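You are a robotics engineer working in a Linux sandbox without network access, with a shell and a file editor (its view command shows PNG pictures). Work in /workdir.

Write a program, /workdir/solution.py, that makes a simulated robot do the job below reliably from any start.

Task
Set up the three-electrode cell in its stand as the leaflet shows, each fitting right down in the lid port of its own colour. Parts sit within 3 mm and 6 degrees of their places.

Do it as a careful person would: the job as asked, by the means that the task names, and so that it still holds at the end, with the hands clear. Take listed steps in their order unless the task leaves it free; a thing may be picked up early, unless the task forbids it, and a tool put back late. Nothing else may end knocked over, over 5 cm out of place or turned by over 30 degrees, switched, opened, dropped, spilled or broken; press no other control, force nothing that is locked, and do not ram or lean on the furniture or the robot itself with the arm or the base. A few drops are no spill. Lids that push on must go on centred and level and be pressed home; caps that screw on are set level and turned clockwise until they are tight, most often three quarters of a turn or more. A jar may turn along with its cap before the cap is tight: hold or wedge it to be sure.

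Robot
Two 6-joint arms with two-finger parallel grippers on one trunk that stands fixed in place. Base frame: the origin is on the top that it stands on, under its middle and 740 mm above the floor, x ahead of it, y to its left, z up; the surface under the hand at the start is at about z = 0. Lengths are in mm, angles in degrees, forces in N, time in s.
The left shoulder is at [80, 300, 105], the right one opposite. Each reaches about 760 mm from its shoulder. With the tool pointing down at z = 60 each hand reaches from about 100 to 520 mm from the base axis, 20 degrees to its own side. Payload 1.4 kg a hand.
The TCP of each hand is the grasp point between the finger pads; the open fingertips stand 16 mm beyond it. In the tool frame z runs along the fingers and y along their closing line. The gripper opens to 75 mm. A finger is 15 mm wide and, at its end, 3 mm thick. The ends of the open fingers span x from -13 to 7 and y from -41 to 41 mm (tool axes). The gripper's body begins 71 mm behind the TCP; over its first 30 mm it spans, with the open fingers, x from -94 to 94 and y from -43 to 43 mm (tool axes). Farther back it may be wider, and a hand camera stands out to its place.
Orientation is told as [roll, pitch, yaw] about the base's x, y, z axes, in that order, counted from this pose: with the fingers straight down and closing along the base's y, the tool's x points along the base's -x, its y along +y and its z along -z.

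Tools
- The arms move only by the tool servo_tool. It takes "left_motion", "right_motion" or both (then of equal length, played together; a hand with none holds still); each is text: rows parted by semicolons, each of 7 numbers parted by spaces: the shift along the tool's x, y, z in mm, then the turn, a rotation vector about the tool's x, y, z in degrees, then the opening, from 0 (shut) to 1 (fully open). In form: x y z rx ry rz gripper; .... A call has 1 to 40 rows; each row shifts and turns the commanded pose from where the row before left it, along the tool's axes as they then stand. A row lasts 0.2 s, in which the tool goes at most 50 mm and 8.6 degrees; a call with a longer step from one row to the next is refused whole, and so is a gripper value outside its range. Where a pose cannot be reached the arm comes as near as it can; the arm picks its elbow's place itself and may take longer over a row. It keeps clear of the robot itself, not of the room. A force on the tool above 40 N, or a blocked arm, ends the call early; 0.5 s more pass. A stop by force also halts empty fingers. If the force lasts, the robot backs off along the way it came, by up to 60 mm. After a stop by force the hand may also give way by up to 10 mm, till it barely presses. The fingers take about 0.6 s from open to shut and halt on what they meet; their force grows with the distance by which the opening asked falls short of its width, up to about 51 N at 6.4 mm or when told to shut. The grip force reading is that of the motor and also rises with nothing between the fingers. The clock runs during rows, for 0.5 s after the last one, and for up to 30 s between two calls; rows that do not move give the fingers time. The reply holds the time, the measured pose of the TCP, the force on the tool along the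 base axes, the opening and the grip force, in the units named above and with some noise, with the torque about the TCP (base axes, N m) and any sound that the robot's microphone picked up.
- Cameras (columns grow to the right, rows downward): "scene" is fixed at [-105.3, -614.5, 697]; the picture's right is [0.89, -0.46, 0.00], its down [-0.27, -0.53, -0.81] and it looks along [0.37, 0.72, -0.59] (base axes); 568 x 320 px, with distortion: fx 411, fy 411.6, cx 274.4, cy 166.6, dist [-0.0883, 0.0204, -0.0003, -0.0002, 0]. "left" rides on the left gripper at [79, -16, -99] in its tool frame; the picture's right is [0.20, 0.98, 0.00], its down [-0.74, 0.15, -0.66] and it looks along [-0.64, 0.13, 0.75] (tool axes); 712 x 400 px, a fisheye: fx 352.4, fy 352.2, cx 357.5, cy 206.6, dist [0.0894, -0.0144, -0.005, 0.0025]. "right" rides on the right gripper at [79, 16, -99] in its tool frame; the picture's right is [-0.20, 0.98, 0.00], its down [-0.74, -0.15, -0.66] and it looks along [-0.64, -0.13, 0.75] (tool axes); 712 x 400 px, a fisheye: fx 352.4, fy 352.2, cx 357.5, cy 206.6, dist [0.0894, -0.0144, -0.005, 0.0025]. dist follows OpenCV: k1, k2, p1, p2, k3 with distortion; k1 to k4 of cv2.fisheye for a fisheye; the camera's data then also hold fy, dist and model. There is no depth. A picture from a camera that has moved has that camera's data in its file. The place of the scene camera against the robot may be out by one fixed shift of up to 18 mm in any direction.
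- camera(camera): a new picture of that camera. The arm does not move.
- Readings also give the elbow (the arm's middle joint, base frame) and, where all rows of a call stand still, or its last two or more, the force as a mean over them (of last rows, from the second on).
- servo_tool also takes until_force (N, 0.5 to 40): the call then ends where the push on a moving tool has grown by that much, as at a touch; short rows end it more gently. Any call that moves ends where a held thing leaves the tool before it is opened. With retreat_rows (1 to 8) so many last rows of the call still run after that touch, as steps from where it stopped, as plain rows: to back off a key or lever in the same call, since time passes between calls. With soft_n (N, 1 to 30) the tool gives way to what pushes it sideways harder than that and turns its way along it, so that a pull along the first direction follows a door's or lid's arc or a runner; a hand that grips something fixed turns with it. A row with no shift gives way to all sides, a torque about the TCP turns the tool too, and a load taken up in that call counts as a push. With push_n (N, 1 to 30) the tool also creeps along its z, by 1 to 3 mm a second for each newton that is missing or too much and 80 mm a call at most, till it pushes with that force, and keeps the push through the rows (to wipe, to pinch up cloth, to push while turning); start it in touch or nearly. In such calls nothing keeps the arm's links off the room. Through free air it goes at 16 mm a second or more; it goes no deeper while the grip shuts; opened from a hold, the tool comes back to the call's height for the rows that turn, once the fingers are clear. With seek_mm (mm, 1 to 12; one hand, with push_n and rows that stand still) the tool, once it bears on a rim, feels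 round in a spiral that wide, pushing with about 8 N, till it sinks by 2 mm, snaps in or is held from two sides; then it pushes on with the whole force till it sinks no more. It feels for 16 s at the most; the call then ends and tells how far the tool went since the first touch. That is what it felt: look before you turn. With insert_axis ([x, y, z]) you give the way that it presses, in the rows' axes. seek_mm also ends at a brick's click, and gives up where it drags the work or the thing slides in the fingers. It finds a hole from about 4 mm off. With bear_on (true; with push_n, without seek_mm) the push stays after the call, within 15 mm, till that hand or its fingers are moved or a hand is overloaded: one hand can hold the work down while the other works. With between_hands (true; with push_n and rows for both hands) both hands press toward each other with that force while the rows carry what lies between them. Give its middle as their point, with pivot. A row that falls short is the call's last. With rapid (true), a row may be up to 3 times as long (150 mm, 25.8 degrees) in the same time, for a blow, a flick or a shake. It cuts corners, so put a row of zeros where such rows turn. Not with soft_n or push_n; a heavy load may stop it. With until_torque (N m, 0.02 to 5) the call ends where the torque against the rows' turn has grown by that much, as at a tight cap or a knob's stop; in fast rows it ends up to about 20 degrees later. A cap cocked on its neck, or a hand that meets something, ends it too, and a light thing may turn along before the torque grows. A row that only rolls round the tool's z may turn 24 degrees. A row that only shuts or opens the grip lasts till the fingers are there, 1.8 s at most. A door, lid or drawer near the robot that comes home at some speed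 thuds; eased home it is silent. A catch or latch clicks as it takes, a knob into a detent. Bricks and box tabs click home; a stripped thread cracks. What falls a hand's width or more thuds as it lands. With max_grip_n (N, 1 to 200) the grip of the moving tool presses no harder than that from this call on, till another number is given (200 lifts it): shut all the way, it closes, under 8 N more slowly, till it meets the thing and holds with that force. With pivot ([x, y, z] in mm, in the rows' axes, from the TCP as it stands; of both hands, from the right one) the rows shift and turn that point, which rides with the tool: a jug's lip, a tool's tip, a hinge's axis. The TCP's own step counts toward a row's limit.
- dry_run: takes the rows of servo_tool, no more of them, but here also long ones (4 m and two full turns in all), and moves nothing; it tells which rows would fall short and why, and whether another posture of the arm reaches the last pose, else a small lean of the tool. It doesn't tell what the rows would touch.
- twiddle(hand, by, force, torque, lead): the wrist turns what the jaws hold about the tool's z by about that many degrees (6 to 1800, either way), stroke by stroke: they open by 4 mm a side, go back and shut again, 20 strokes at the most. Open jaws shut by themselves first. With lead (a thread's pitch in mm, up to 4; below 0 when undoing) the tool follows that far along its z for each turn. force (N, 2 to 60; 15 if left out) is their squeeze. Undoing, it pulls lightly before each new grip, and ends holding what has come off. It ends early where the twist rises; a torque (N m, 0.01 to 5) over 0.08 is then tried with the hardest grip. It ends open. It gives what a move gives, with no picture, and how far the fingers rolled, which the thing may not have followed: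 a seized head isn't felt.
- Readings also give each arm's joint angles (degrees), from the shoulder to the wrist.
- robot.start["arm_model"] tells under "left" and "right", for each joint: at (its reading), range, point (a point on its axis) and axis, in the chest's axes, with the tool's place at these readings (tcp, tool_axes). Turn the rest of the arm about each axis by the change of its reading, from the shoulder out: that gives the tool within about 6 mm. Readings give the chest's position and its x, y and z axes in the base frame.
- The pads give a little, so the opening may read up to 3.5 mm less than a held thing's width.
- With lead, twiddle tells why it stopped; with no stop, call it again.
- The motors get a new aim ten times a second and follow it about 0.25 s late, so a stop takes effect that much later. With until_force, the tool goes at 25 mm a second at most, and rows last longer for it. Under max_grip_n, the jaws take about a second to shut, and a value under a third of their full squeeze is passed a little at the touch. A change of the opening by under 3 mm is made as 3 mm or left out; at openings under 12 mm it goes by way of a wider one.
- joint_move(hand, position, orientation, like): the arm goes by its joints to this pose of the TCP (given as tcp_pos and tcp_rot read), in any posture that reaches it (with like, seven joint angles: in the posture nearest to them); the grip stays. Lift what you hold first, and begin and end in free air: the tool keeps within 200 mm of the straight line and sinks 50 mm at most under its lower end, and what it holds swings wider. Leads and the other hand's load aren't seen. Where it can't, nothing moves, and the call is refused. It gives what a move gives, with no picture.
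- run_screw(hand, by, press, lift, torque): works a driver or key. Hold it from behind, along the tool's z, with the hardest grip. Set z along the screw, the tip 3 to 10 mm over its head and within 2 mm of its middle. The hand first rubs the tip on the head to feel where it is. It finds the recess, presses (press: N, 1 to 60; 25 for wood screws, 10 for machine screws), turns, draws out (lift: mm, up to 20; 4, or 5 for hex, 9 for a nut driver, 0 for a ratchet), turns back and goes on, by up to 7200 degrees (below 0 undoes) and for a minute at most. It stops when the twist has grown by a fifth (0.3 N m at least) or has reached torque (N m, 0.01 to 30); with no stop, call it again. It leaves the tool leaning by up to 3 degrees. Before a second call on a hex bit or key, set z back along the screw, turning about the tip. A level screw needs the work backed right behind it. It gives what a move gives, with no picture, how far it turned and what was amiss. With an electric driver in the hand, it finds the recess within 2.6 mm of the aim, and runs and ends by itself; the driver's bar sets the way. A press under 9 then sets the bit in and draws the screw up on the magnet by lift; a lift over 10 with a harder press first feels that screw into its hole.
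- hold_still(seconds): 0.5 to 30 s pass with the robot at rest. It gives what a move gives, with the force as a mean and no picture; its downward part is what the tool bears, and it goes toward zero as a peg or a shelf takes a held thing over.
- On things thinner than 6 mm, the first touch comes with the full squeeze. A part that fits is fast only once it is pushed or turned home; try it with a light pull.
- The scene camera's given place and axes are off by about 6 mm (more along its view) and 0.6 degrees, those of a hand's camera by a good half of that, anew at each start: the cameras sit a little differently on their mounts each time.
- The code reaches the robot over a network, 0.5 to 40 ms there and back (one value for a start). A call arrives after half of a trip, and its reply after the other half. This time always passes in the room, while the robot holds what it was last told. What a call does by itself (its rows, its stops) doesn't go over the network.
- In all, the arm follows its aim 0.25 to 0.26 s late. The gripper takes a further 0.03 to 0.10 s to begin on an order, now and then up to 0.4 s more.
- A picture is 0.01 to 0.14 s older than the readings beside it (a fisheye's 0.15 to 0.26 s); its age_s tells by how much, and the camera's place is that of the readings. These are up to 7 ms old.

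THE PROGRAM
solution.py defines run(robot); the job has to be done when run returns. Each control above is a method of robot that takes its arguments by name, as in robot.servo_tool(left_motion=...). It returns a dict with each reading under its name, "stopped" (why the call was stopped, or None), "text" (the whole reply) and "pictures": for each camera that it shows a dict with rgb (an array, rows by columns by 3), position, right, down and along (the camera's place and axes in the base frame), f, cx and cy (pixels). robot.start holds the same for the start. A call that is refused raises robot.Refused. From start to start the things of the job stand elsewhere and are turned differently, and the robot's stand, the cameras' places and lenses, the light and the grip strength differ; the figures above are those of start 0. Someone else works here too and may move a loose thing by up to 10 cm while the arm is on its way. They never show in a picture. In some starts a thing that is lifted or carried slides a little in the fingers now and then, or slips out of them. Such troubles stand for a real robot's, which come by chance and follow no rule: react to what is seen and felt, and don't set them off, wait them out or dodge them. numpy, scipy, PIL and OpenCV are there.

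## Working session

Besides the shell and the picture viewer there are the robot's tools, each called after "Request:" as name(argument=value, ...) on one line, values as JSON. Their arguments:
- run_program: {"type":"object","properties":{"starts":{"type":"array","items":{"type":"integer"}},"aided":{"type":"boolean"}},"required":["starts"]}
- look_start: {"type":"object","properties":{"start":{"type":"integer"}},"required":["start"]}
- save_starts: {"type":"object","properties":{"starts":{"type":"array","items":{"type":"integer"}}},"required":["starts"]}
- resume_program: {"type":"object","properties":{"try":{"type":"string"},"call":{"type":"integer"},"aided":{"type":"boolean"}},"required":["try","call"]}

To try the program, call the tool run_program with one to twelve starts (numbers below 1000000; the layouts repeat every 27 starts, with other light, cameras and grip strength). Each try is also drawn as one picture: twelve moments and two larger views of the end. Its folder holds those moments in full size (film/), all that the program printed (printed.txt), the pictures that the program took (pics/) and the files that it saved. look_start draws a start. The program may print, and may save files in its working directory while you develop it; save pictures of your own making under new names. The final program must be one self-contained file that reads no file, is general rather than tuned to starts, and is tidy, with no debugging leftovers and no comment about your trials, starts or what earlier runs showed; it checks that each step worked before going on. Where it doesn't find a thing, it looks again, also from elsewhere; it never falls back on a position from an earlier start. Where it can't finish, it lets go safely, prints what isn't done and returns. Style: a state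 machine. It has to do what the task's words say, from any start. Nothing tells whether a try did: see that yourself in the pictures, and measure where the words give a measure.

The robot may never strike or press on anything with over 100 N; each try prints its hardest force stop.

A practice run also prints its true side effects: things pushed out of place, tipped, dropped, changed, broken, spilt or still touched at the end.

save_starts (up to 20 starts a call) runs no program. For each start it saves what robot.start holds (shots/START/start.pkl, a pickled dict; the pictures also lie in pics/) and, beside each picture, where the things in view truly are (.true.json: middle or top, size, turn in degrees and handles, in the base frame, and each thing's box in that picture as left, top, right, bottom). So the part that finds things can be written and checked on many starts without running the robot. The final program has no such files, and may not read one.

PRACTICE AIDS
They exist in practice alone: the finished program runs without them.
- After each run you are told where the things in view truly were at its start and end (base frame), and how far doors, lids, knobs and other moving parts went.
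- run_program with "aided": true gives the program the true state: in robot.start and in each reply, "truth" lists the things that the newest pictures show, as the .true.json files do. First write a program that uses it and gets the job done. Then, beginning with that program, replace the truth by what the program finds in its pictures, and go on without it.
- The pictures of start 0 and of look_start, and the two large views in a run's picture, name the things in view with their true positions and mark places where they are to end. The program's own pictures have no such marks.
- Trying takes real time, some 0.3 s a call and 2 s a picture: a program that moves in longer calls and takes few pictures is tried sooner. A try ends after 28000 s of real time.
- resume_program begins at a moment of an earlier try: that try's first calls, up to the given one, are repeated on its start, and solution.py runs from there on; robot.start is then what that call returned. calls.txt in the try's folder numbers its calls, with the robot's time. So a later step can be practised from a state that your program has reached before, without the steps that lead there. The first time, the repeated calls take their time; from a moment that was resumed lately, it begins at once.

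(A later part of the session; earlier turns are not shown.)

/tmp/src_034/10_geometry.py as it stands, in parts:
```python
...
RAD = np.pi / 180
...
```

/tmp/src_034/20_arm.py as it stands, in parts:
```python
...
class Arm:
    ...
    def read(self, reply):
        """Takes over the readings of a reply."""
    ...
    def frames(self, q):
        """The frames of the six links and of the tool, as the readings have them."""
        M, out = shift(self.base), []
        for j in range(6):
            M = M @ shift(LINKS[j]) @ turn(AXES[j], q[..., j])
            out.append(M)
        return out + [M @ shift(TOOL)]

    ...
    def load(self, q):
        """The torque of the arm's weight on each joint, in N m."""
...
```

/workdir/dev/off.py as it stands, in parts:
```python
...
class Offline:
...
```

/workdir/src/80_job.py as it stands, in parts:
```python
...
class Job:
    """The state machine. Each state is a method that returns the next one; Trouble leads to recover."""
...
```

```bash
cd /workdir; cat src/60_eyes.py
```

```text
# ---------------------------------------------------------------- looking

def doubt(*sigma):
    """The covariance of a small pose with these deviations in mm and degrees."""
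    return np.diag(np.square(sigma * UNITS))


def resting(M, spread):
    """The covariance, in its own axes, of a thing that rests at M and has the covariance spread along the table."""
    R = np.kron(np.eye(2), M[:3, :3])
    return R.T @ (spread + doubt(0, 0, 0.5, 1.5, 1.5, 0) * (M[2, 3] > 1)) @ R


ON_TABLE = doubt(100, 100, 0.1, 0.03, 0.03, 10)
IN_HOLE = doubt(0.3, 0.3, 0.15, 0.5, 0.5, 0.01)
NUDGED = doubt(4, 4, 0, 0, 0, 4)
SPOTTED = doubt(5, 5, 0, 0, 0, 2.5)
BLUR = doubt(0.25, 0.25, 0.25, 0.1, 0.1, 0.1)
# Places on a long side of the stand, in three rows: 93 where the label would be, then bare ones on either hand.
LETTERING = np.array([(x, 55, z) for x in np.r_[-30:31:2, -58:-43:2, 44:59:2] for z in (7, 8.5, 10)])
# How the cell may come to rest when it falls onto the stand: leaning in the ring, or upright on top of it.
LEANING = shift([12.3, 0, 57]) @ turn(1, 58 * RAD) @ shift([0, 0, -35])
PERCHES = [(turn(2, yaw * RAD) @ LEANING, spread_about(inv(LEANING), np.array([1, 1, 0.7, 1.2, 1.2, 6])))
           for yaw in range(0, 360, 15)]
PERCHES += [(shift(at), doubt(5, 5, 0.3, 0.5, 0.5, 0)) for at in np.vstack([circle(13, 35, 6), circle(27, 35, 12)])]
BENCH = np.array([[0, -680], [680, 680]])
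# The score at which a thing counts as spotted, and the support at which its fit holds.
FOUND = dict(stand=0.6, lid=0.45, cell=0.55, rack=0.6, **dict.fromkeys(PORTS, 0.6))
SUPPORT = dict(stand=0.55, lid=0.6, cell=0.45, black=0.58, yellow=0.55, red=0.6, blue=0.6, green=0.62)


class Eyes:
    """Takes pictures and keeps the model up to date with what they show."""

    def __init__(self, robot, model):
        self.robot, self.model, self.things = robot, model, model.things
        self.label, self.leaflet_score, self.album, self.view = 0.0, 0.0, [], None
        self.spots = np.mgrid[60:620:40, -640:641:40, 20:21].reshape(3, -1).T.astype(float)
        self.unseen = {name: np.ones(len(self.spots)) for name in FOUND}
        for arm in model.arms:
            self.seat_camera(View(robot.start["pictures"][arm.side], arm, fingers=True))
            self.find_leaflet(View(robot.start["pictures"][arm.side], arm))

    def seat_camera(self, view):
        """Finds where the camera sits on the hand from the fingers that it sees."""
        def fingers(x):
            return inv(view.arm.lens_seat(x[..., view.arm.slot]))

        fit = Fit(view, fingers_shape(view.arm.width), *self.model.expect(fingers))
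        if fit.support > 0.6:
            self.model.update(fingers, fit.M, fit.information, fit.pull)

    def oriented(self, arm):
        """Whether the arm's camera knows which way is up."""
        spread = self.model.expect(lambda x: inv(self.model.eye(arm, x)))[1]
        return spread[3, 3] + spread[4, 4] < (1.3 * RAD) ** 2

    def look(self, arm):
        """Takes a picture. Returns, for the things that should show in it, whether they did."""
        self.model.age()
        view = self.view = View(self.robot.camera(camera=arm.side)["pictures"][arm.side], arm)
        seen = {}
        for name in ("stand", "lid", "rack", "cell", *PORTS):
            thing = self.things[name]
            if name not in ("stand", "lid") and not self.oriented(arm):
                break
            if name not in seen and not thing.lost:
                seen.update(self.track(view, thing))
            if thing.parent is None and (thing.lost or thing.fell or seen.get(name) is False):
                seen.update(self.find(view, thing))
        if self.oriented(arm):
            for name, weights in self.unseen.items():
                weights[self.covers(view.lens, self.model.eye(arm), self.things[name].fell)] *= 0.2
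        if len(self.album) < 10:
            self.find_leaflet(view)
        return seen

    def covers(self, lens, eyes, fallen):
        """Which places of the table a camera at eyes shows well enough. A fallen thing takes a close, steep look."""
        steep = unit(eyes[..., None, :3, 3] - self.spots)[..., 2] > 0.75
        return lens.shows(eyes, self.spots, 50, 400) & steep if fallen else lens.shows(eyes, self.spots, 35, 540)

    def find_leaflet(self, view):
        """Places the leaflet by this picture and all before it together, for each one shows only a part of it."""
        leaflet, views = self.things["leaflet"], []
        spots, yaws, _ = leaflet.shape.stances[0]
        self.album.append((view.arm, view.arm.q, view.lens, {look: view.likeness[look] for look, _ in spots}))
        blocks = self.model.blocks([thing for thing in self.things.values() if thing is not leaflet])
        for arm, q, lens, maps in self.album:
            if self.oriented(arm):
                eye, hidden = arm.hand(q) @ arm.lens_seat(), np.uint8(lens.hidden)
                for x, y, yaw, a, b, r, top in blocks:
                    X = apply(inv(eye) @ upright(x, y, 0, yaw), mirrored([(a + r, b + r, 0), (a + r, b + r, top)]))
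                    if X[:, 2].min() > 0:
                        cv2.fillConvexPoly(hidden, cv2.convexHull(np.int32(lens.pixel(X))), 1)
                views.append((lens, eye, maps, hidden > 0))
        found = views and candidates(views, spots, yaws, (250, -680), (580, 680), 8, 0.5)
        if found and found[0][0] > 0.7:
            self.leaflet_score = found[0][0]
            self.model.put(leaflet, None, found[0][1], NUDGED)

    def unhidden(self, eyes, points, but):
        """Which points no thing hides from their eyes."""
        free = np.ones(len(points), bool)
        for other in self.things.values():
            if other is not but and other.placed():
                M = inv(self.model.pose(other))
                free &= ~other.shape.hides(apply(M, points), apply(M, eyes), 0.3)
        return free

    def free_sight(self, arm, eye, points, but):
        """Which points are hidden from an arm's camera at eye neither by a thing nor by an arm."""
        free = self.unhidden(eye[None], points, but)
        for each in self.model.arms:
            free &= ~each.hides(each.q, points, eye[None], each is not arm)
        return free

    def fit(self, view, thing, M, spread):
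        """Fits a thing from the guess M, and notes whether enough of it shows and whether the fit holds."""
        eye = self.model.eye(view.arm)
        fit = Fit(view, (LYING_SHAPES if lying(eye @ M) else SHAPES)[thing.name], M, spread + BLUR,
                  lambda X: self.free_sight(view.arm, eye[:3, 3], apply(eye, X), thing))
        fit.shows = fit.count >= 18 and (thing.name in PORTS or fit.share > 0.25)
        fit.holds = fit.shows and fit.support > SUPPORT[thing.name] and fit.surprise < 30
        if thing.name == "stand":
            fit.holds &= fit.backing(DARK, otherwise=1) > 0.25  # Its ring fits at any turn; only its plate tells.
        return fit

    def sighting(self, view, thing):
        """A thing's pose in the camera's frame, as a function of the state."""
        return lambda x: inv(self.model.eye(view.arm, x)) @ self.model.pose(thing, x)

    def take_in(self, view, thing, fit):
        """Updates the model by a fit."""
        self.model.update(self.sighting(view, thing), fit.M, fit.information, fit.pull)
        if thing.name == "stand":
            self.read_label(view, fit.M)
        return {thing.name: True}

    def track(self, view, thing):
        """Looks for a thing where it should be, and if it is not there, as far off as it may have slid."""
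        if not thing.placed():
            return {}
        if thing.name == "rack":
            seen = {}
            for name in sorted(self.model.children(thing), key=SUPPORT.get, reverse=True):
                seen.update(self.track(view, self.things[name]))
            return {**seen, "rack": sum(seen.values()) >= len(seen) / 2} if seen else {}
        M, spread = self.model.expect(self.sighting(view, thing))
        if norm(M[:3, 3]) > (800 if thing.name == "stand" else 480):
            return {}
        fit = self.fit(view, thing, M, spread)
        if fit.shows and not fit.holds:
            slack = self.model.slack(thing)
            loose, slid = self.fit(view, thing, M, spread + slack), 0
            for slide in (15, 30) if thing.name == "cell" and isinstance(thing.parent, Arm) else ():
                lower = self.fit(view, thing, M @ shift(-slide * UP), spread + slack)
                if lower.holds and lower.support > max(0.55, loose.support + 0.1):
                    loose, slid = lower, slide
            if loose.holds and (slid or fit.surprise > 20 or loose.support > fit.support + 0.18):
                thing.local = thing.local @ shift(-slid * UP)
                self.model.loosen(thing, slack)
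                fit = loose
            fit.holds = loose.holds
        if fit.holds:
            return self.take_in(view, thing, fit)
        return {thing.name: False} if fit.count >= 30 and (thing.name in PORTS or fit.share > 0.5) else {}

    def spot(self, view, thing):
        """Poses at which a thing may rest on the table: all over it, or around the place that it has left."""
        was = None if thing.local is None else self.model.pose(thing)
        region = BENCH if thing.lost else was[:2, 3] + [[-140], [140]]
        heads = [(LOOKS[n], [(SLOTS[n], 0, RACK_TOP + k * HEAD_TOP[n]) for k in (0.3, 0.6, 0.85)])
                 for n in self.model.children(thing) if thing.name == "rack"]
        picture = view.lens, self.model.eye(view.arm), view.likeness, view.lens.hidden
        for spots, yaws, poses in thing.shape.stances[:None if thing.fell else 1]:
            for score, W in candidates([picture], spots + heads, yaws, *region, 3):
                for pose in W @ np.array(poses) if score > FOUND[thing.name] and not self.crowded(thing, W) else ():
                    # The stand looks much the same both ways round, so it keeps the way that it had.
                    about = thing.name == "stand" and was is not None and pose[:2, 0] @ was[:2, 0] < 0
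                    yield pose @ turn(2, np.pi * about)

    def find(self, view, thing):
        """Looks for a thing on the table and takes the pose that fits best."""
        if thing.name == "rack":
            return self.find_rack(view, thing)
        fits = [(self.fit_afresh(view, thing, W), W) for W in self.spot(view, thing)]
        fits = [(fit, W) for fit, W in fits if fit.holds]
        fits.sort(key=lambda pair: -pair[0].support - pair[0].backing(LINE, ROD))
        if thing.fell: note("      found", [(round(f.support, 2), round(f.backing(LINE, ROD), 2), f.count, W[:3, 3].round(), W[:3, 2].round(1)) for f, W in fits]) #DEV
        if not fits:
            return self.find_perched(view, thing) if thing.lost and thing.fell else {}
        fit, W = fits[0]
        if thing.lost or not self.agrees(view, thing, fit):
            self.model.put(thing, None, W, resting(W, ON_TABLE))
        return self.take_in(view, thing, fit)

    def find_rack(self, view, rack):
        """The rack is known by the fittings in it."""
        for W in list(self.spot(view, rack)):
            saved, M = self.model.save(), inv(self.model.eye(view.arm)) @ W
            self.model.put(rack, None, W, ON_TABLE)
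            self.model.update(self.sighting(view, rack), M, np.linalg.pinv(SPOTTED))
            seen = self.track(view, rack)
            if seen.get("rack"):
                return seen
            self.model.restore(saved)
        return {}

    def find_perched(self, view, thing):
        """Looks whether the cell has fallen onto the stand's ring."""
        stand, fits = self.things["stand"], []
        for local, play in PERCHES if thing.name == "cell" and stand.placed() else ():
            M, spread = self.model.expect(lambda x: self.sighting(view, stand)(x) @ local)
            fit = self.fit(view, thing, M, spread + play)
            if fit.share > 0.5 and fit.support > 0.6 and fit.backing(LINE) > 0.65 and fit.surprise < 13:
                fits.append((fit.support + fit.backing(LINE), fit, local, play))
        note("      perched", [(round(f.support, 2), round(f.backing(LINE), 2), L[:3, 3].round()) for _, f, L, _ in fits]) #DEV
        if not fits:
            return {}
        _, fit, local, play = max(fits, key=lambda found: found[0])
        self.model.put(thing, stand, local, play)
        return self.take_in(view, thing, fit)

    def fit_afresh(self, view, thing, W):
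        """Fits a thing that was spotted at W: its bearing is known then, its distance and lean hardly."""
        M, spread = self.model.expect(lambda x: inv(self.model.eye(view.arm, x)) @ W)
        sight = unit(inv(M)[:3, 3])
        bearing = np.zeros((6, 6))
        bearing[:3, :3] = (np.eye(3) - np.outer(sight, sight)) / 4 ** 2
        spread = np.linalg.inv(np.linalg.inv(spread + resting(W, ON_TABLE)) + bearing)
        fit = self.fit(view, thing, M, spread)
        fit = self.fit(view, thing, fit.M, spread / 4) if fit.support > 0.25 and fit.surprise < 30 else fit
        if thing.name in PORTS:
            fit.holds &= fit.share > 0.5 and fit.count > 30 and fit.support > 0.8
        elif lying(W):
            # Only its graduation tells which end of a lying cell is open.
            fit.holds &= fit.share > 0.7 and fit.support > 0.7 and fit.backing(LINE) > 0.83
        else:
            fit.holds &= fit.share > 0.5 and fit.count > 60 and (thing.name != "stand" or fit.backing(DARK) > 0.45)
        return fit

    def agrees(self, view, thing, fit):
        """Whether a fit agrees with where the thing is thought to be."""
        M, spread = self.model.expect(self.sighting(view, thing))
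        d = unsmall(inv(M) @ fit.M)
        return d @ np.linalg.solve(np.eye(6) + fit.information @ (spread + BLUR), fit.information @ d) < 25

    def crowded(self, thing, W):
        """Whether another known thing already stands at W."""
        blocks = self.model.blocks([t for t in self.things.values() if t.root() is not thing and t.name != "leaflet"])
        return block_gaps(blocks, W[:3, 3]) < 15

    def long_side(self, arm, lens, eye, W):
        """For an arm's camera at eye and the stand at W: the long side that faces it (the sign of its y), the pixels of
        LETTERING there, and how legible that is: 0 if it is hidden or seen too flat, 1 or more if it is plain."""
        side = np.sign((inv(W) @ eye)[1, 3])
        points = apply(W, LETTERING * [1, side, 1])
        uv = lens.pixel(apply(inv(eye), points))
        tall = side * np.linalg.det([unit(uv[48] - uv[45]), (uv[47] - uv[45]) / 3])
        clear = tall > 0.3 and lens.usable(uv).all()
        clear = clear and self.free_sight(arm, eye[:3, 3], points, self.things["stand"]).all()
        return side, uv, clear * (tall - 0.3) / 0.3

    def read_label(self, view, M):
        """Weighs up whether the stand's label is on the long side towards its -y (above 0) or on the other."""
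        eye = self.model.eye(view.arm)
        side, uv, legible = self.long_side(view.arm, view.lens, eye, eye @ M)
        level = cv2.remap(view.rgb, uv[None].astype(np.float32), None, cv2.INTER_LINEAR)[0].mean(1)
        self.label -= side * min(legible, 1) * np.clip((level[:93].mean() - level[93:].mean() - 11) / 6, -1, 1)
```

```bash
cd /workdir; ls runs/036_start22; cut -c1-200 runs/036_start22/notes.txt | head -90
```

```text
calls.txt
film
film.png
log.pkl
notes.txt
pics
printed.txt
solution.py
0 -- survey None
4    look l sta+ gre+ blu+ red+ bla+ yel+ rac+ cel+
6    look r sta+ gre+ blu+ yel+ rac+
8    look l sta+ gre+ red+ bla+ rac+
10    look r 
12    look l sta+ lid+
12 -- choose None
12 left tilt 20 rise 62
12 -- approach cell
14    look l lid+ cel+
14 -- grasp cell
15 grip miss [-3.6 -1.2 -8. ]
17 grip miss [-0.  -0.3  1.5]
18 width 56.3 24.0
18 -- lift cell
19       truth [552.0, 248.0, 99.0] -28.0 0 inhand [ 5.6  0.6 10.7]
19 -- carry cell
19    LET GO ('cell', 'carry', 9) of 17 [319.2, 232.6, 133.0] [([382.0, 232.0, 50.0], 0)]
20    STOP 20 test: let go
20       truth [382.0, 232.0, 50.0] -33.0 0 inhand [-28.7   9.6  97.2]
20 Setback: the left arm stopped short (test: let go).
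20 -- recover cell
20 -- retrieve cell
24    look l sta+ lid+ red+ rac+ cel-
24       perched []
24 Setback: the cell is not where it was.
24 -- recover cell
26 -- choose cell
28       found []
28       perched []
28    look l sta+ lid+
30       found []
30       perched []
30    look l sta+ lid+ gre+ red+ rac+
32       found []
32       perched []
32    look l gre+ blu+ red+ bla+ yel+ rac+
34       found []
34       perched []
34    look l sta+
36       found []
36       perched []
36    look l gre+ blu+ bla+ yel+ rac+
38       found []
38       perched []
38    look l 
41       found []
41       perched []
41    look l lid+
43       found []
43       perched []
43    look l sta+ gre+ red+ rac+
45       found []
45       perched []
45    look r yel+ rac+
47       found []
47       perched []
47    look l 
49       found []
49       perched []
49    look l sta+ lid+
51       found []
51       perched []
51    look r 
54       found []
54       perched []
54    look l blu+ bla+ yel+ rac+
56       found []
56       perched []
56    look l 
56 Setback: the cell is not to be found.
56 -- recover cell
58 -- choose cell
60       found []
60       perched []
60    look l gre+ blu+ bla+ yel+ rac+
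62       found []
62       perched []
62    look l 
64       found []
64       perched []
64    look r 
66       found []
66       perched []
66    look l sta+ lid+ gre+ rac+
68       found []
68       perched []
68    look r 
70       found []
70       perched []
```

```bash
cd /workdir; grep -v "found \[\]\|perched \[\]" runs/036_start22/notes.txt | cut -c1-260 | sed -n 45,130p
```

```text
60    look l gre+ blu+ bla+ yel+ rac+
62    look l 
64    look r 
66    look l sta+ lid+ gre+ rac+
68    look r 
70    look r 
72    look l 
75    look l sta+ lid+ gre+ blu+ red+ bla+ yel+ rac+
76    STOP 76 stopped in row 7 (right hand): the arm was blocked (forearm on something outside); the commanded pose is now the measured one
77    STOP 77 stopped in row 4 (right hand): the arm was blocked; the commanded pose is now the measured one
79    look r 
81    look l blu+ bla+ yel+ rac+
83    look l 
84    STOP 84 stopped in row 9 (right hand): the arm was blocked; the commanded pose is now the measured one
87    look r 
90    look r yel+ rac+
92    look l sta+ gre+ red+ bla+ rac+
92 Setback: the cell is not to be found.
92 -- recover cell
94 -- choose cell
96    look r 
97    STOP 97 stopped in row 40 (right hand): the arm was blocked (hand on something outside); the commanded pose is now the measured one
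98    STOP 98 stopped in row 8 (right hand): the arm was blocked (hand on something outside); the commanded pose is now the measured one
99    STOP 99 stopped in row 15 (right hand): the force on the tool passed its limit at 40 N (the readings are from after the stop); the commanded pose is now the measured one
100    STOP 100 stopped in row 12 (right hand): the force on the tool passed its limit at 45 N (the readings are from after the stop); the commanded pose is now the measured one
101    STOP 101 stopped in row 21 (right hand): the arm was blocked (forearm on something outside); the commanded pose is now the measured one
102    look r 
103    STOP 103 stopped in row 5 (right hand): the arm was blocked (forearm on something outside); the commanded pose is now the measured one
104    STOP 104 stopped in row 5 (right hand): the arm was blocked (forearm on something outside); the commanded pose is now the measured one
105    STOP 105 stopped in row 8 (right hand): the arm was blocked; the commanded pose is now the measured one
106    STOP 106 stopped in row 6 (right hand): the arm was blocked (forearm on something outside); the commanded pose is now the measured one
107    STOP 107 stopped in row 6 (right hand): the arm was blocked (forearm on something outside); the commanded pose is now the measured one
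108    look r 
109    STOP 109 stopped in row 25 (right hand): the arm was blocked (hand on something outside); the commanded pose is now the measured one
110    STOP 110 stopped in row 10 (right hand): the arm was blocked (forearm on something outside); the commanded pose is now the measured one
111    STOP 111 stopped in row 9 (right hand): the arm was blocked (forearm on something outside); the commanded pose is now the measured one
112    STOP 112 stopped in row 5 (right hand): the arm was blocked (forearm on something outside); the commanded pose is now the measured one
113    TEXT 113 ['right hand out of reach, approached as far as the arm can: row 1 (row 1: joint 4 at its end (1 is at the shoulder); short by 9.0 mm and 5.0 degrees)']
114    look r 
115    TEXT 115 ['right hand out of reach, approached as far as the arm can: row 1 (row 1: joint 4 at its end (1 is at the shoulder); short by 15.0 mm and 4.0 degrees)']
116    TEXT 116 ['right hand out of reach, approached as far as the arm can: row 1 (row 1: joint 4 at its end (1 is at the shoulder); short by 14.0 mm and 4.0 degrees)']
117    TEXT 117 ['right hand out of reach, approached as far as the arm can: row 1 (row 1: joint 4 at its end (1 is at the shoulder); short by 11.0 mm and 5.0 degrees)']
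118    TEXT 118 ['right hand out of reach, approached as far as the arm can: row 1 (row 1: joint 4 at its end (1 is at the shoulder); short by 14.0 mm and 4.0 degrees)']
119    TEXT 119 ['right hand out of reach, approached as far as the arm can: row 1 (row 1: joint 4 at its end (1 is at the shoulder); short by 16.0 mm and 4.0 degrees)']
120    look r 
121    TEXT 121 ['right hand out of reach, approached as far as the arm can: row 1 (row 1: joint 4 at its end (1 is at the shoulder); short by 14.0 mm and 5.0 degrees)']
122    TEXT 122 ['right hand out of reach, approached as far as the arm can: row 1 (row 1: joint 4 at its end (1 is at the shoulder); short by 12.0 mm and 4.0 degrees)']
123    TEXT 123 ['right hand out of reach, approached as far as the arm can: row 1 (row 1: joint 4 at its end (1 is at the shoulder); short by 14.0 mm and 4.0 degrees)']
124    TEXT 124 ['right hand out of reach, approached as far as the arm can: row 1 (row 1: joint 4 at its end (1 is at the shoulder); short by 13.0 mm and 5.0 degrees)']
125    TEXT 125 ['right hand out of reach, approached as far as the arm can: row 1 (row 1: joint 4 at its end (1 is at the shoulder); short by 17.0 mm and 4.0 degrees)']
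126    look r 
127    TEXT 127 ['right hand out of reach, approached as far as the arm can: row 1 (row 1: joint 4 at its end (1 is at the shoulder); short by 14.0 mm and 4.0 degrees)']
128    TEXT 128 ['right hand out of reach, approached as far as the arm can: row 1 (row 1: joint 4 at its end (1 is at the shoulder); short by 15.0 mm and 4.0 degrees)']
129    TEXT 129 ['right hand out of reach, approached as far as the arm can: row 1 (row 1: joint 4 at its end (1 is at the shoulder); short by 10.0 mm and 4.0 degrees)']
130    TEXT 130 ['right hand out of reach, approached as far as the arm can: row 1 (row 1: joint 4 at its end (1 is at the shoulder); short by 14.0 mm and 4.0 degrees)']
131    TEXT 131 ['right hand out of reach, approached as far as the arm can: row 1 (row 1: joint 4 at its end (1 is at the shoulder); short by 17.0 mm and 5.0 degrees)']
132    look r 
133    TEXT 133 ['right hand out of reach, approached as far as the arm can: row 1 (row 1: joint 4 at its end (1 is at the shoulder); short by 14.0 mm and 4.0 degrees)']
134    TEXT 134 ['right hand out of reach, approached as far as the arm can: row 1 (row 1: joint 4 at its end (1 is at the shoulder); short by 19.0 mm and 3.0 degrees)']
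135    TEXT 135 ['right hand out of reach, approached as far as the arm can: row 1 (row 1: joint 4 at its end (1 is at the shoulder); short by 14.0 mm and 4.0 degrees)']
136    TEXT 136 ['right hand out of reach, approached as far as the arm can: row 1 (row 1: joint 4 at its end (1 is at the shoulder); short by 13.0 mm and 4.0 degrees)']
137    TEXT 137 ['right hand out of reach, approached as far as the arm can: row 1 (row 1: joint 4 at its end (1 is at the shoulder); short by 15.0 mm and 4.0 degrees)']
138    look r 
139    TEXT 139 ['right hand out of reach, approached as far as the arm can: row 1 (row 1: joint 4 at its end (1 is at the shoulder); short by 12.0 mm and 4.0 degrees)']
140    TEXT 140 ['right hand out of reach, approached as far as the arm can: row 1 (row 1: joint 4 at its end (1 is at the shoulder); short by 14.0 mm and 4.0 degrees)']
141    TEXT 141 ['right hand out of reach, approached as far as the arm can: row 1 (row 1: joint 4 at its end (1 is at the shoulder); short by 14.0 mm and 4.0 degrees)']
142    TEXT 142 ['right hand out of reach, approached as far as the arm can: row 1 (row 1: joint 4 at its end (1 is at the shoulder); short by 14.0 mm and 4.0 degrees)']
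143    TEXT 143 ['right hand out of reach, approached as far as the arm can: row 1 (row 1: joint 4 at its end (1 is at the shoulder); short by 14.0 mm and 4.0 degrees)']
144    look r 
145    TEXT 145 ['right hand out of reach, approached as far as the arm can: row 1 (row 1: joint 4 at its end (1 is at the shoulder); short by 14.0 mm and 4.0 degrees)']
146    TEXT 146 ['right hand out of reach, approached as far as the arm can: row 1 (row 1: joint 4 at its end (1 is at the shoulder); short by 12.0 mm and 4.0 degrees)']
147    TEXT 147 ['right hand out of reach, approached as far as the arm can: row 1 (row 1: joint 4 at its end (1 is at the shoulder); short by 9.0 mm and 4.0 degrees)']
148    TEXT 148 ['right hand out of reach, approached as far as the arm can: row 1 (row 1: joint 4 at its end (1 is at the shoulder); short by 13.0 mm and 4.0 degrees)']
149    TEXT 149 ['right hand out of reach, approached as far as the arm can: row 1 (row 1: joint 4 at its end (1 is at the shoulder); short by 12.0 mm and 5.0 degrees)']
150    look r 
151    TEXT 151 ['right hand out of reach, approached as far as the arm can: row 1 (row 1: joint 4 at its end (1 is at the shoulder); short by 12.0 mm and 4.0 degrees)']
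152    TEXT 152 ['right hand out of reach, approached as far as the arm can: row 1 (row 1: joint 4 at its end (1 is at the shoulder); short by 14.0 mm and 4.0 degrees)']
153    TEXT 153 ['right hand out of reach, approached as far as the arm can: row 1 (row 1: joint 4 at its end (1 is at the shoulder); short by 8.0 mm and 4.0 degrees)']
154    TEXT 154 ['right hand out of reach, approached as far as the arm can: row 1 (row 1: joint 4 at its end (1 is at the shoulder); short by 18.0 mm and 2.0 degrees)']
155    STOP 155 stopped in row 6 (right hand): the arm was blocked (forearm on something outside); the commanded pose is now the measured one
156    look r 
158    look l 
159    TEXT 159 ['right hand out of reach, approached as far as the arm can: row 1 (row 1: joint 4 at its end (1 is at the shoulder); short by 14.0 mm and 7.0 degrees)']
160    TEXT 160 ['right hand out of reach, approached as far as the arm can: row 1 (row 1: joint 4 at its end (1 is at the shoulder); short by 12.0 mm and 4.0 degrees)']
161    TEXT 161 ['right hand out of reach, approached as far as the arm can: row 1 (row 1: joint 4 at its end (1 is at the shoulder); short by 15.0 mm and 4.0 degrees)']
162    TEXT 162 ['right hand out of reach, approached as far as the arm can: row 1 (row 1: joint 4 at its end (1 is at the shoulder); short by 13.0 mm and 4.0 degrees)']
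```

```bash
cd /workdir; cat dev/off.py; sed -n 1,80p dev/build.py
```

```text
from replay import *
exec(open('/workdir/dev/x_log.py').read())
class Done(BaseException): pass
class Offline:
    class Refused(Exception): pass
    def __init__(s, name, call, stop=10**9):
        s.start,(base,s.log),s.snaps=pickle.load(open((glob.glob('/workdir/runs/%s/log.pkl'%name) or glob.glob('/workdir/runs/%s*/log.pkl'%name))[0],'rb')); s.k=call-base; s.base=base; s.stop=stop
    def __getattr__(s,name):
        def call(**kw):
            if s.k+s.base>=s.stop or s.k>=len(s.log): raise Done
            n,k,r=s.log[s.k]; s.k+=1
            if n!=name: print('mismatch',s.k+s.base,n,name); raise Done
            return r
        return call
def job_at(name,call,stop=None):
    """job as it was after call `stop` (just before the next call), replayed from the last snapshot at or before `call`"""
    r=Offline(name,0); c,state,data=[s for s in r.snaps if s[0]<=call][-1]
    r.k=c-r.base; r.stop=call if stop is None else stop
    tap=Tap(r); tap.base=c; tap.job,state=thaw(data,tap); globals()['note']=lambda *w: stop and print(r.k+r.base,*w)
    try: tap.job.run(getattr(tap.job,state))
    except Done: pass
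    return tap.job,r
def show(name,calls,names=None,s=3,size=(500,400),out='/tmp/m.png',cols=3):
    """fits of the pictures taken at these calls"""
    ims=[];labs=[]
    for c in calls:
        j,r=job_at(name,c-1); r.stop=c; side=r.log[r.k][1]['camera']; arm=[a for a in j.arms if a.side==side][0]
        fits=[]; old=Eyes.fit
        def fit(self,view,thing,M,spread):
            f=old(self,view,thing,M,spread); fits.append((view,thing,f)); return f
        Eyes.fit=fit; seen=j.eyes.look(arm); Eyes.fit=old
        v=View(r.log[r.k-1][2]['pictures'][side],arm); im=draw(v,np.eye(4),np.zeros((0,10)),s=s)
        print(c,side[0],' | '.join('%s %.2f n%d sh%.2f su%.0f'%(t.name[:3],f.support,f.count,f.share,f.surprise) for _,t,f in fits if f.count>5))
        for n,f in {t.name:f for _,t,f in fits}.items():
            if hasattr(f,'E'): draw(v,f.M,f.E,f.good,s,im)
        t=j.things[names or j.name]; M=inv(j.model.eye(arm))@j.model.pose(t)
        ims.append(crop(v,im,M,[0,0,0 if t.name in PORTS else 15],*size,s)); labs.append(str(c)+side[0])
    mont(ims,out,cols,1,labs); return j
import sys,glob,re
def key(n):
    import pickle
    f=glob.glob('/workdir/shots/%d/start.pkl'%n)
    s=pickle.load(open(f[0],'rb')) if f else pickle.load(open(sorted(glob.glob('/workdir/runs/*_start%d/log.pkl'%n))[-1],'rb'))[0]
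    return [float(v) for v in list(s['left_tcp_pos'])+list(s['right_tcp_pos'])]
def source(dev):
    s=''.join(open(f).read() for f in sorted(glob.glob('/workdir/src/*.py')))
    if dev: return s+open('/workdir/dev/x_log.py').read()
    s=''.join(l for l in s.splitlines(True) if '#DEV' not in l)
    return re.sub(r'\n{4,}','\n\n\n',s)
if __name__=='__main__':
    a=sys.argv[1:]
    s=source(a[:1]!=['final'])
    if len(a)>1: s=s.replace('RESUME = None','RESUME = %r'%((a[0],int(a[1]),*a[2:]),))
    import os
    if os.environ.get('DROPS'): s=s.replace('DROPS = None','DROPS = %r'%[(key(n),d) for n,d in eval(os.environ['DROPS']).items()])
    open('/workdir/solution.py','w').write(s)
```

```bash
cd /workdir; cat > dev/t54.py <<'E'
from off import *
r=Offline('036_start22',0)
j=Job(r)
arm=j.arms[1]
for c in (72,73,74,75,76,77,78,83,84,96,97,98,99,100,101,103,109,112,113,114):
    n,k,rep=r.log[c-1-r.base]
    if 'right_tcp_pos' not in rep: print(c,n); continue
    arm.read(rep); F=arm.frames(arm.q)
    print(c,n,list(k)[:1],'tcp',np.round(rep['right_tcp_pos']),'elbow',F[2][:3,3].round(),'wrist',F[3][:3,3].round(),'q',(arm.q/RAD).round(),'F',rep['right_contact_force'])
print(arm.ends/RAD, arm.base)
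print(r.start['pictures']['scene']['position'])
E
cd dev && python3 t54.py; ls ../runs/036_start22/film
```

```text
72 camera
73 servo_tool ['left_motion'] tcp [ 373. -330.  223.] elbow [  83. -309.  369.] wrist [ 308. -396.  443.] q [-21.   1.  86.  83. -15.  87.] F [-3.4, 15.8, 2.9]
74 servo_tool ['left_motion'] tcp [ 373. -330.  223.] elbow [  83. -309.  369.] wrist [ 308. -396.  443.] q [-21.   1.  86.  83. -15.  87.] F [-3.7, 15.6, 2.3]
75 camera
76 servo_tool ['right_motion'] tcp [ 391. -277.  264.] elbow [  75. -306.  369.] wrist [ 302. -392.  434.] q [-21.  -1.  90.  76. -39.  85.] F [-6.0, 3.4, -4.1]
77 servo_tool ['right_motion'] tcp [ 381. -289.  256.] elbow [  67. -303.  369.] wrist [ 292. -398.  431.] q [-23.  -3.  92.  77. -37.  83.] F [-4.0, 1.6, -4.5]
78 servo_tool ['right_motion'] tcp [ 189. -428.  222.] elbow [  56. -154.  311.] wrist [  62. -387.  408.] q [-88. -39. 120.  84. -32.  82.] F [-1.3, -0.1, -0.3]
83 camera
84 servo_tool ['right_motion'] tcp [ 350. -398.  262.] elbow [  55. -295.  368.] wrist [ 224. -471.  431.] q [-46.  -6.  95.  79. -40.  88.] F [-0.3, 0.2, 1.8]
96 camera
97 servo_tool ['right_motion'] tcp [ 532. -300.  368.] elbow [ 146. -273.  360.] wrist [ 360. -206.  474.] q [  17.   15.   61.   55.   41. -106.] F [-1.0, 1.1, -0.2]
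98 servo_tool ['right_motion'] tcp [ 528. -308.  368.] elbow [  97. -295.  368.] wrist [ 319. -267.  484.] q [   7.    4.   73.   48.   10. -114.] F [-8.0, -1.6, -5.0]
99 servo_tool ['right_motion'] tcp [ 472. -366.  290.] elbow [  94. -308.  369.] wrist [ 315. -362.  476.] q [-14.   3.  75.  54. -21. -40.] F [-1.0, -0.3, 1.2]
100 servo_tool ['right_motion'] tcp [ 468. -371.  258.] elbow [ 110. -302.  367.] wrist [ 345. -309.  458.] q [ -2.   7.  76.  64.   5. -84.] F [-3.1, 6.4, 4.4]
101 servo_tool ['right_motion'] tcp [ 425. -313.  236.] elbow [ 119. -310.  366.] wrist [ 349. -347.  464.] q [-9.  9. 72. 74. -7. 38.] F [-1.1, 2.4, -0.8]
103 servo_tool ['right_motion'] tcp [ 416. -284.  249.] elbow [ 126. -311.  365.] wrist [ 351. -348.  471.] q [ -9.  10.  69.  79. -16.  42.] F [0.3, 2.7, 1.8]
109 servo_tool ['right_motion'] tcp [ 357. -479.  236.] elbow [  99. -309.  368.] wrist [ 335. -364.  439.] q [-13.   4.  83.  75.  25. -70.] F [-1.9, 0.7, -0.1]
112 servo_tool ['right_motion'] tcp [ 341. -346.  215.] elbow [ 118. -314.  366.] wrist [ 346. -368.  459.] q [-13.   9.  74.  91.  -1.  23.] F [-18.1, 14.2, -14.2]
113 servo_tool ['right_motion'] tcp [ 340. -346.  214.] elbow [ 116. -313.  366.] wrist [ 345. -367.  457.] q [-13.   8.  75.  90.  -1.  22.] F [5.0, -0.5, 5.4]
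114 camera
[[-148.  -88.    2.  -88.  -88. -118.]
 [ 173.  118.  175.   88.   88.  118.]] [  60. -300.   -0.]
[-334.6   38.9  652.6]
00_0s.png
01_29s.png
02_49s.png
03_73s.png
04_97s.png
05_128s.png
06_190s.png
07_228s.png
08_290s.png
09_381s.png
10_460s.png
11_560s.png
```

View /workdir/runs/036_start22/film.png

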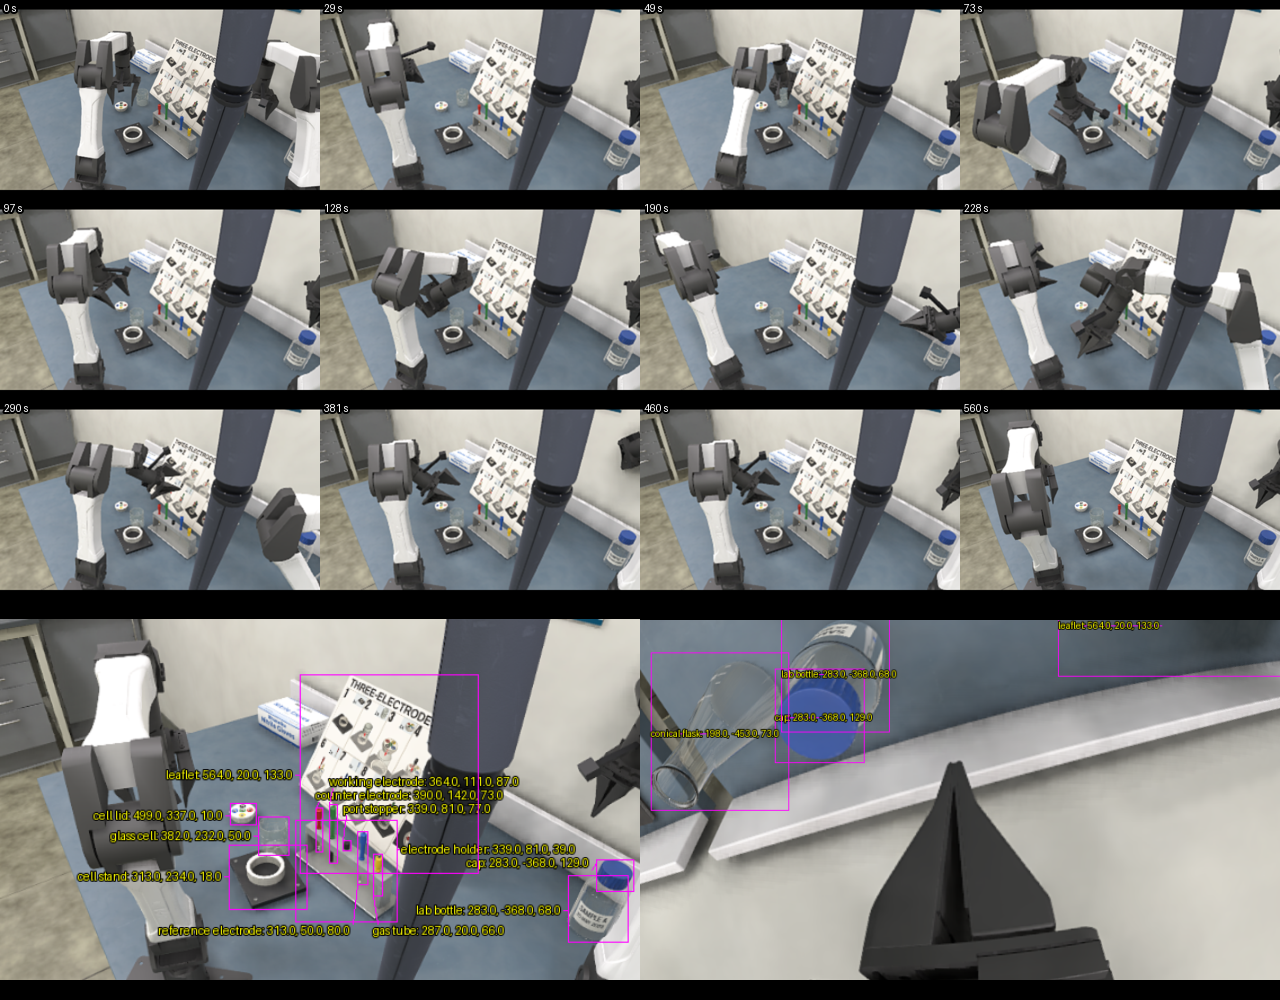

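```bash
cd /workdir; head -5 runs/036_start22/calls.txt | cut -c1-250; grep -l "blocked" runs/*/notes.txt runs/*/printed.txt runs/*/calls.txt 2>/dev/null | tr '\n' ' '; echo; grep -h "blocked" runs/*/notes.txt | sed 's/.*stopped in row [0-9]* //' | cut -c1-90 | sort | uniq -c
```

```text
1 4.4 s servo_tool
2 8.6 s servo_tool
3 11.5 s servo_tool
4 11.5 s camera
5 16.8 s servo_tool
runs/036_start22/notes.txt 
     10 (right hand): the arm was blocked (forearm on something outside); the commanded pose is no
      3 (right hand): the arm was blocked (hand on something outside); the commanded pose is now t
      3 (right hand): the arm was blocked; the commanded pose is now the measured one
```

```bash
cd /workdir; python3 - <<'E'
import cv2,numpy as np,glob
ims=[]
for n in range(27):
    f=glob.glob('shots/%d/pics/*scene.png'%n)
    if not f: ims.append(np.zeros((200,355,3),np.uint8)); continue
    im=cv2.resize(cv2.imread(f[0]),(355,200),interpolation=cv2.INTER_AREA); cv2.putText(im,str(n),(4,20),0,0.7,(0,0,255),2); ims.append(im)
ims+= [ims[0]*0]*(30-len(ims))
cv2.imwrite('/tmp/m.png',np.vstack([np.hstack(ims[i:i+5]) for i in range(0,30,5)]))
E
```

```text
(no output)
```

View /tmp/m.png

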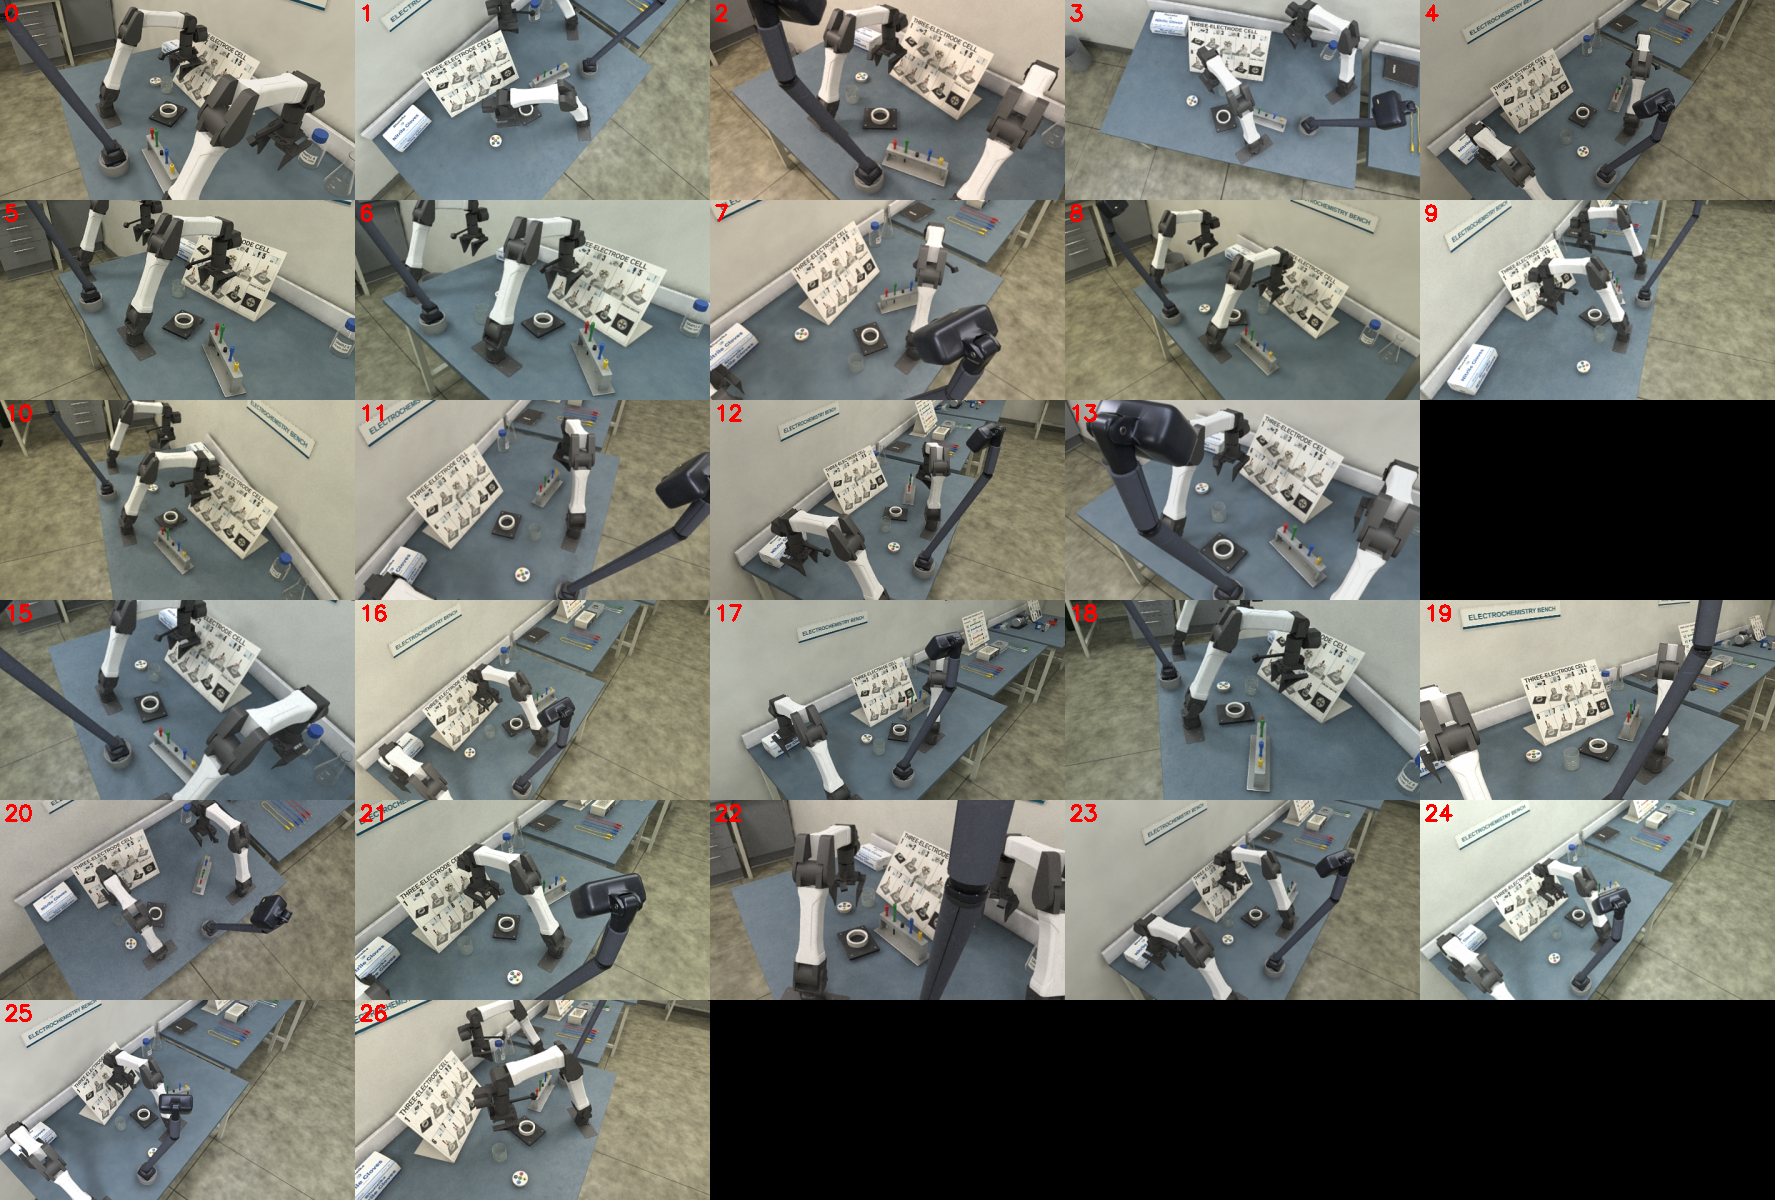

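```bash
cd /workdir; grep -n -i -B2 -A16 "def leaflet_shape" src/45_shapes.py; grep -n -A22 "def blocks" src/55_model.py; python3 - <<'E'
import json,glob
for f in sorted(glob.glob('/workdir/shots/22/pics/*.true.json'))[:3]:
    d=json.load(open(f)); d=d if isinstance(d,list) else d.get('things',d)
    print(f,[(t.get('name'),t.get('middle') or t.get('top'),t.get('turn')) for t in d if t.get('name') in('leaflet','lab bottle','conical flask','glove box','box of gloves')] if isinstance(d,list) else list(d)[:5])
E
```

```text
179-
180-
181:def leaflet_shape():
182-    """Its origin is the middle of its lower edge; the sheet leans back along y."""
183-    s = Shape()
184-    s.stands([(LIGHT, [(x, 6, 10) for x in np.linspace(-160, 160, 9)]),
185-              (LIGHT, [(x, 0.55 * z, z) for x in (-200, -70, 70, 200) for z in (10, 60, 120, 180)]),
186-              (DARK, [(x, 0.55 * z, z) for x in (140, 193) for z in (35, 55, 75)]),
187-              (BARE, [(x, -14, 0) for x in np.linspace(-200, 200, 11)]),
188-              (BARE, [(x, y, 0) for x in (-226, 226) for y in (-5, 5)])], range(-170, -10, 3))
189-    steps = 0, 8, 20, 36, 60, 95, 135, 180, 225, 270
190-    s.blocks = [(97 + 0.27 * z, 230, 97 - 0.27 * z, 3 + z / 90, top) for z, top in zip(steps, steps[1:])]
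191-    return s
192-
193-
194-def fitting_shape(name):
195-    """Its origin is under its collar, where it rests on the rack or the lid."""
196-    s, top, look = Shape(), HEAD_TOP[name], LOOKS[name]
197-    s.lies(look, top, 6, 88.5)
105:    def blocks(self, things):
106-        """Blocks (x, y, yaw, half length, half width, rounding, top) around those things that stand somewhere."""
107-        blocks = []
108-        for thing in things:
109-            if thing.local is not None and thing.root().local is not None and thing.root().parent is None:
110-                M = self.pose(thing)
111-                for y, a, b, r, top in thing.shape.blocks:
112-                    x, y, z = apply(M, [(0, y, top)])[0]
113-                    blocks.append((x, y, yaw_of(M), a, b, r, z + r * norm(M[2, :2])))
114-        return blocks
115-
116-    def save(self):
117-        return self.x.copy(), self.P.copy(), [(t, t.parent, t.local, t.lost) for t in self.things.values()]
118-
119-    def restore(self, saved):
120-        self.x[:], self.P[:] = saved[:2]
121-        for thing, *state in saved[2]:
122-            thing.parent, thing.local, thing.lost = state
/workdir/shots/22/pics/000_left.true.json [('lab bottle', None, None), ('leaflet', None, None), ('conical flask', None, None)]
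/workdir/shots/22/pics/000_right.true.json [('lab bottle', None, None), ('leaflet', None, None), ('conical flask', None, None)]
/workdir/shots/22/pics/000_scene.true.json [('lab bottle', None, None), ('leaflet', None, None), ('conical flask', None, None)]
```

```bash
cd /workdir; python3 - <<'E'
import json,glob,numpy as np
d=json.load(open('/workdir/shots/22/pics/000_scene.true.json'))
print(type(d), d[0] if isinstance(d,list) else list(d))
for n in range(27):
    T={}
    for f in glob.glob('/workdir/shots/%d/pics/*.true.json'%n)+glob.glob('/workdir/shots/%d/pics/*.true.json'%(n+27)):
        d=json.load(open(f)); d=d if isinstance(d,list) else d['things']
        for t in d: T.setdefault(t['name'],t)
    if n==0: print(list(T))
    def g(k):
        t=T.get(k)
        if not t: return '-'
        c=[v for kk,v in t.items() if kk in('centre','center','middle','top','pos','position')][0]
        return '%4.0f %4.0f %4.0f'%(c[0],c[1],[v for kk,v in t.items() if 'turn' in kk or 'yaw' in kk][0])
    print(n,' | '.join(g(k) for k in ['leaflet','lab bottle','conical flask']+[k for k in T if 'glove' in k]))
E
```

```text
<class 'dict'> ['time_s', 'things']
['cell stand', 'glass cell', 'cell lid', 'port stopper', 'gas tube', 'counter electrode', 'reference electrode', 'working electrode', 'leaflet', 'cap', 'lab bottle', 'conical flask', 'electrode holder', 'box of nitrile gloves']
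0  536  200  -90 |  610 -310  -80 |  610 -430  -90 |  610  650  -86
1  614   62 -149 |  283 -368 -125 |  198 -453 -135
2  560  115  -96 |  610 -310  -80 |  610 -430  -90 |  610  650  -86
3  563  140 -131 |  283 -368 -125 |  198 -453 -135
4 - | - | - |  660  300  -86
5  573 -243  -79 | - | - |  660  200  -86
6  533 -415  -99 | - | - |  660  200  -86
7 - | - | - |  660  200  -86
8  587 -379  -93 | - | - |  660  200  -86
9  601  108 -110 |  660 -260  -80 |  660 -380  -90
10  572 -410  -71 | - | - |  660  200  -86
11 - | - | - |  660  200  -86
12 - | - | - |  660  200  -86
13  580   96 -108 |  660 -360  -80 |  660 -480  -90 |  660  600  -86
14 - | - | - |  610  250  -86
15  518  206  -83 |  610 -310  -80 |  610 -430  -90 |  610  650  -86
16  541 -189  -89 | - | - |  660  200  -86
17  467 -371  -92 | - | - |  610  250  -86
18  569 -203  -72 | - | - |  660  200  -86
19 - | - | - |  660  300  -86
20  565  210  -94 |  660 -360  -80 |  660 -480  -90 |  660  600  -86
21  569 -224  -91 | - | - |  660  200  -86
22  564   20 -137 |  283 -368 -125 |  198 -453 -135
23  516 -312  -90 | - | - |  610  250  -86
24  535 -224  -91 | - | - |  660  200  -86
25  540 -270  -78 | - | - |  610  250  -86
26  648  110 -120 |  318 -332 -126 |  233 -417 -135
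```

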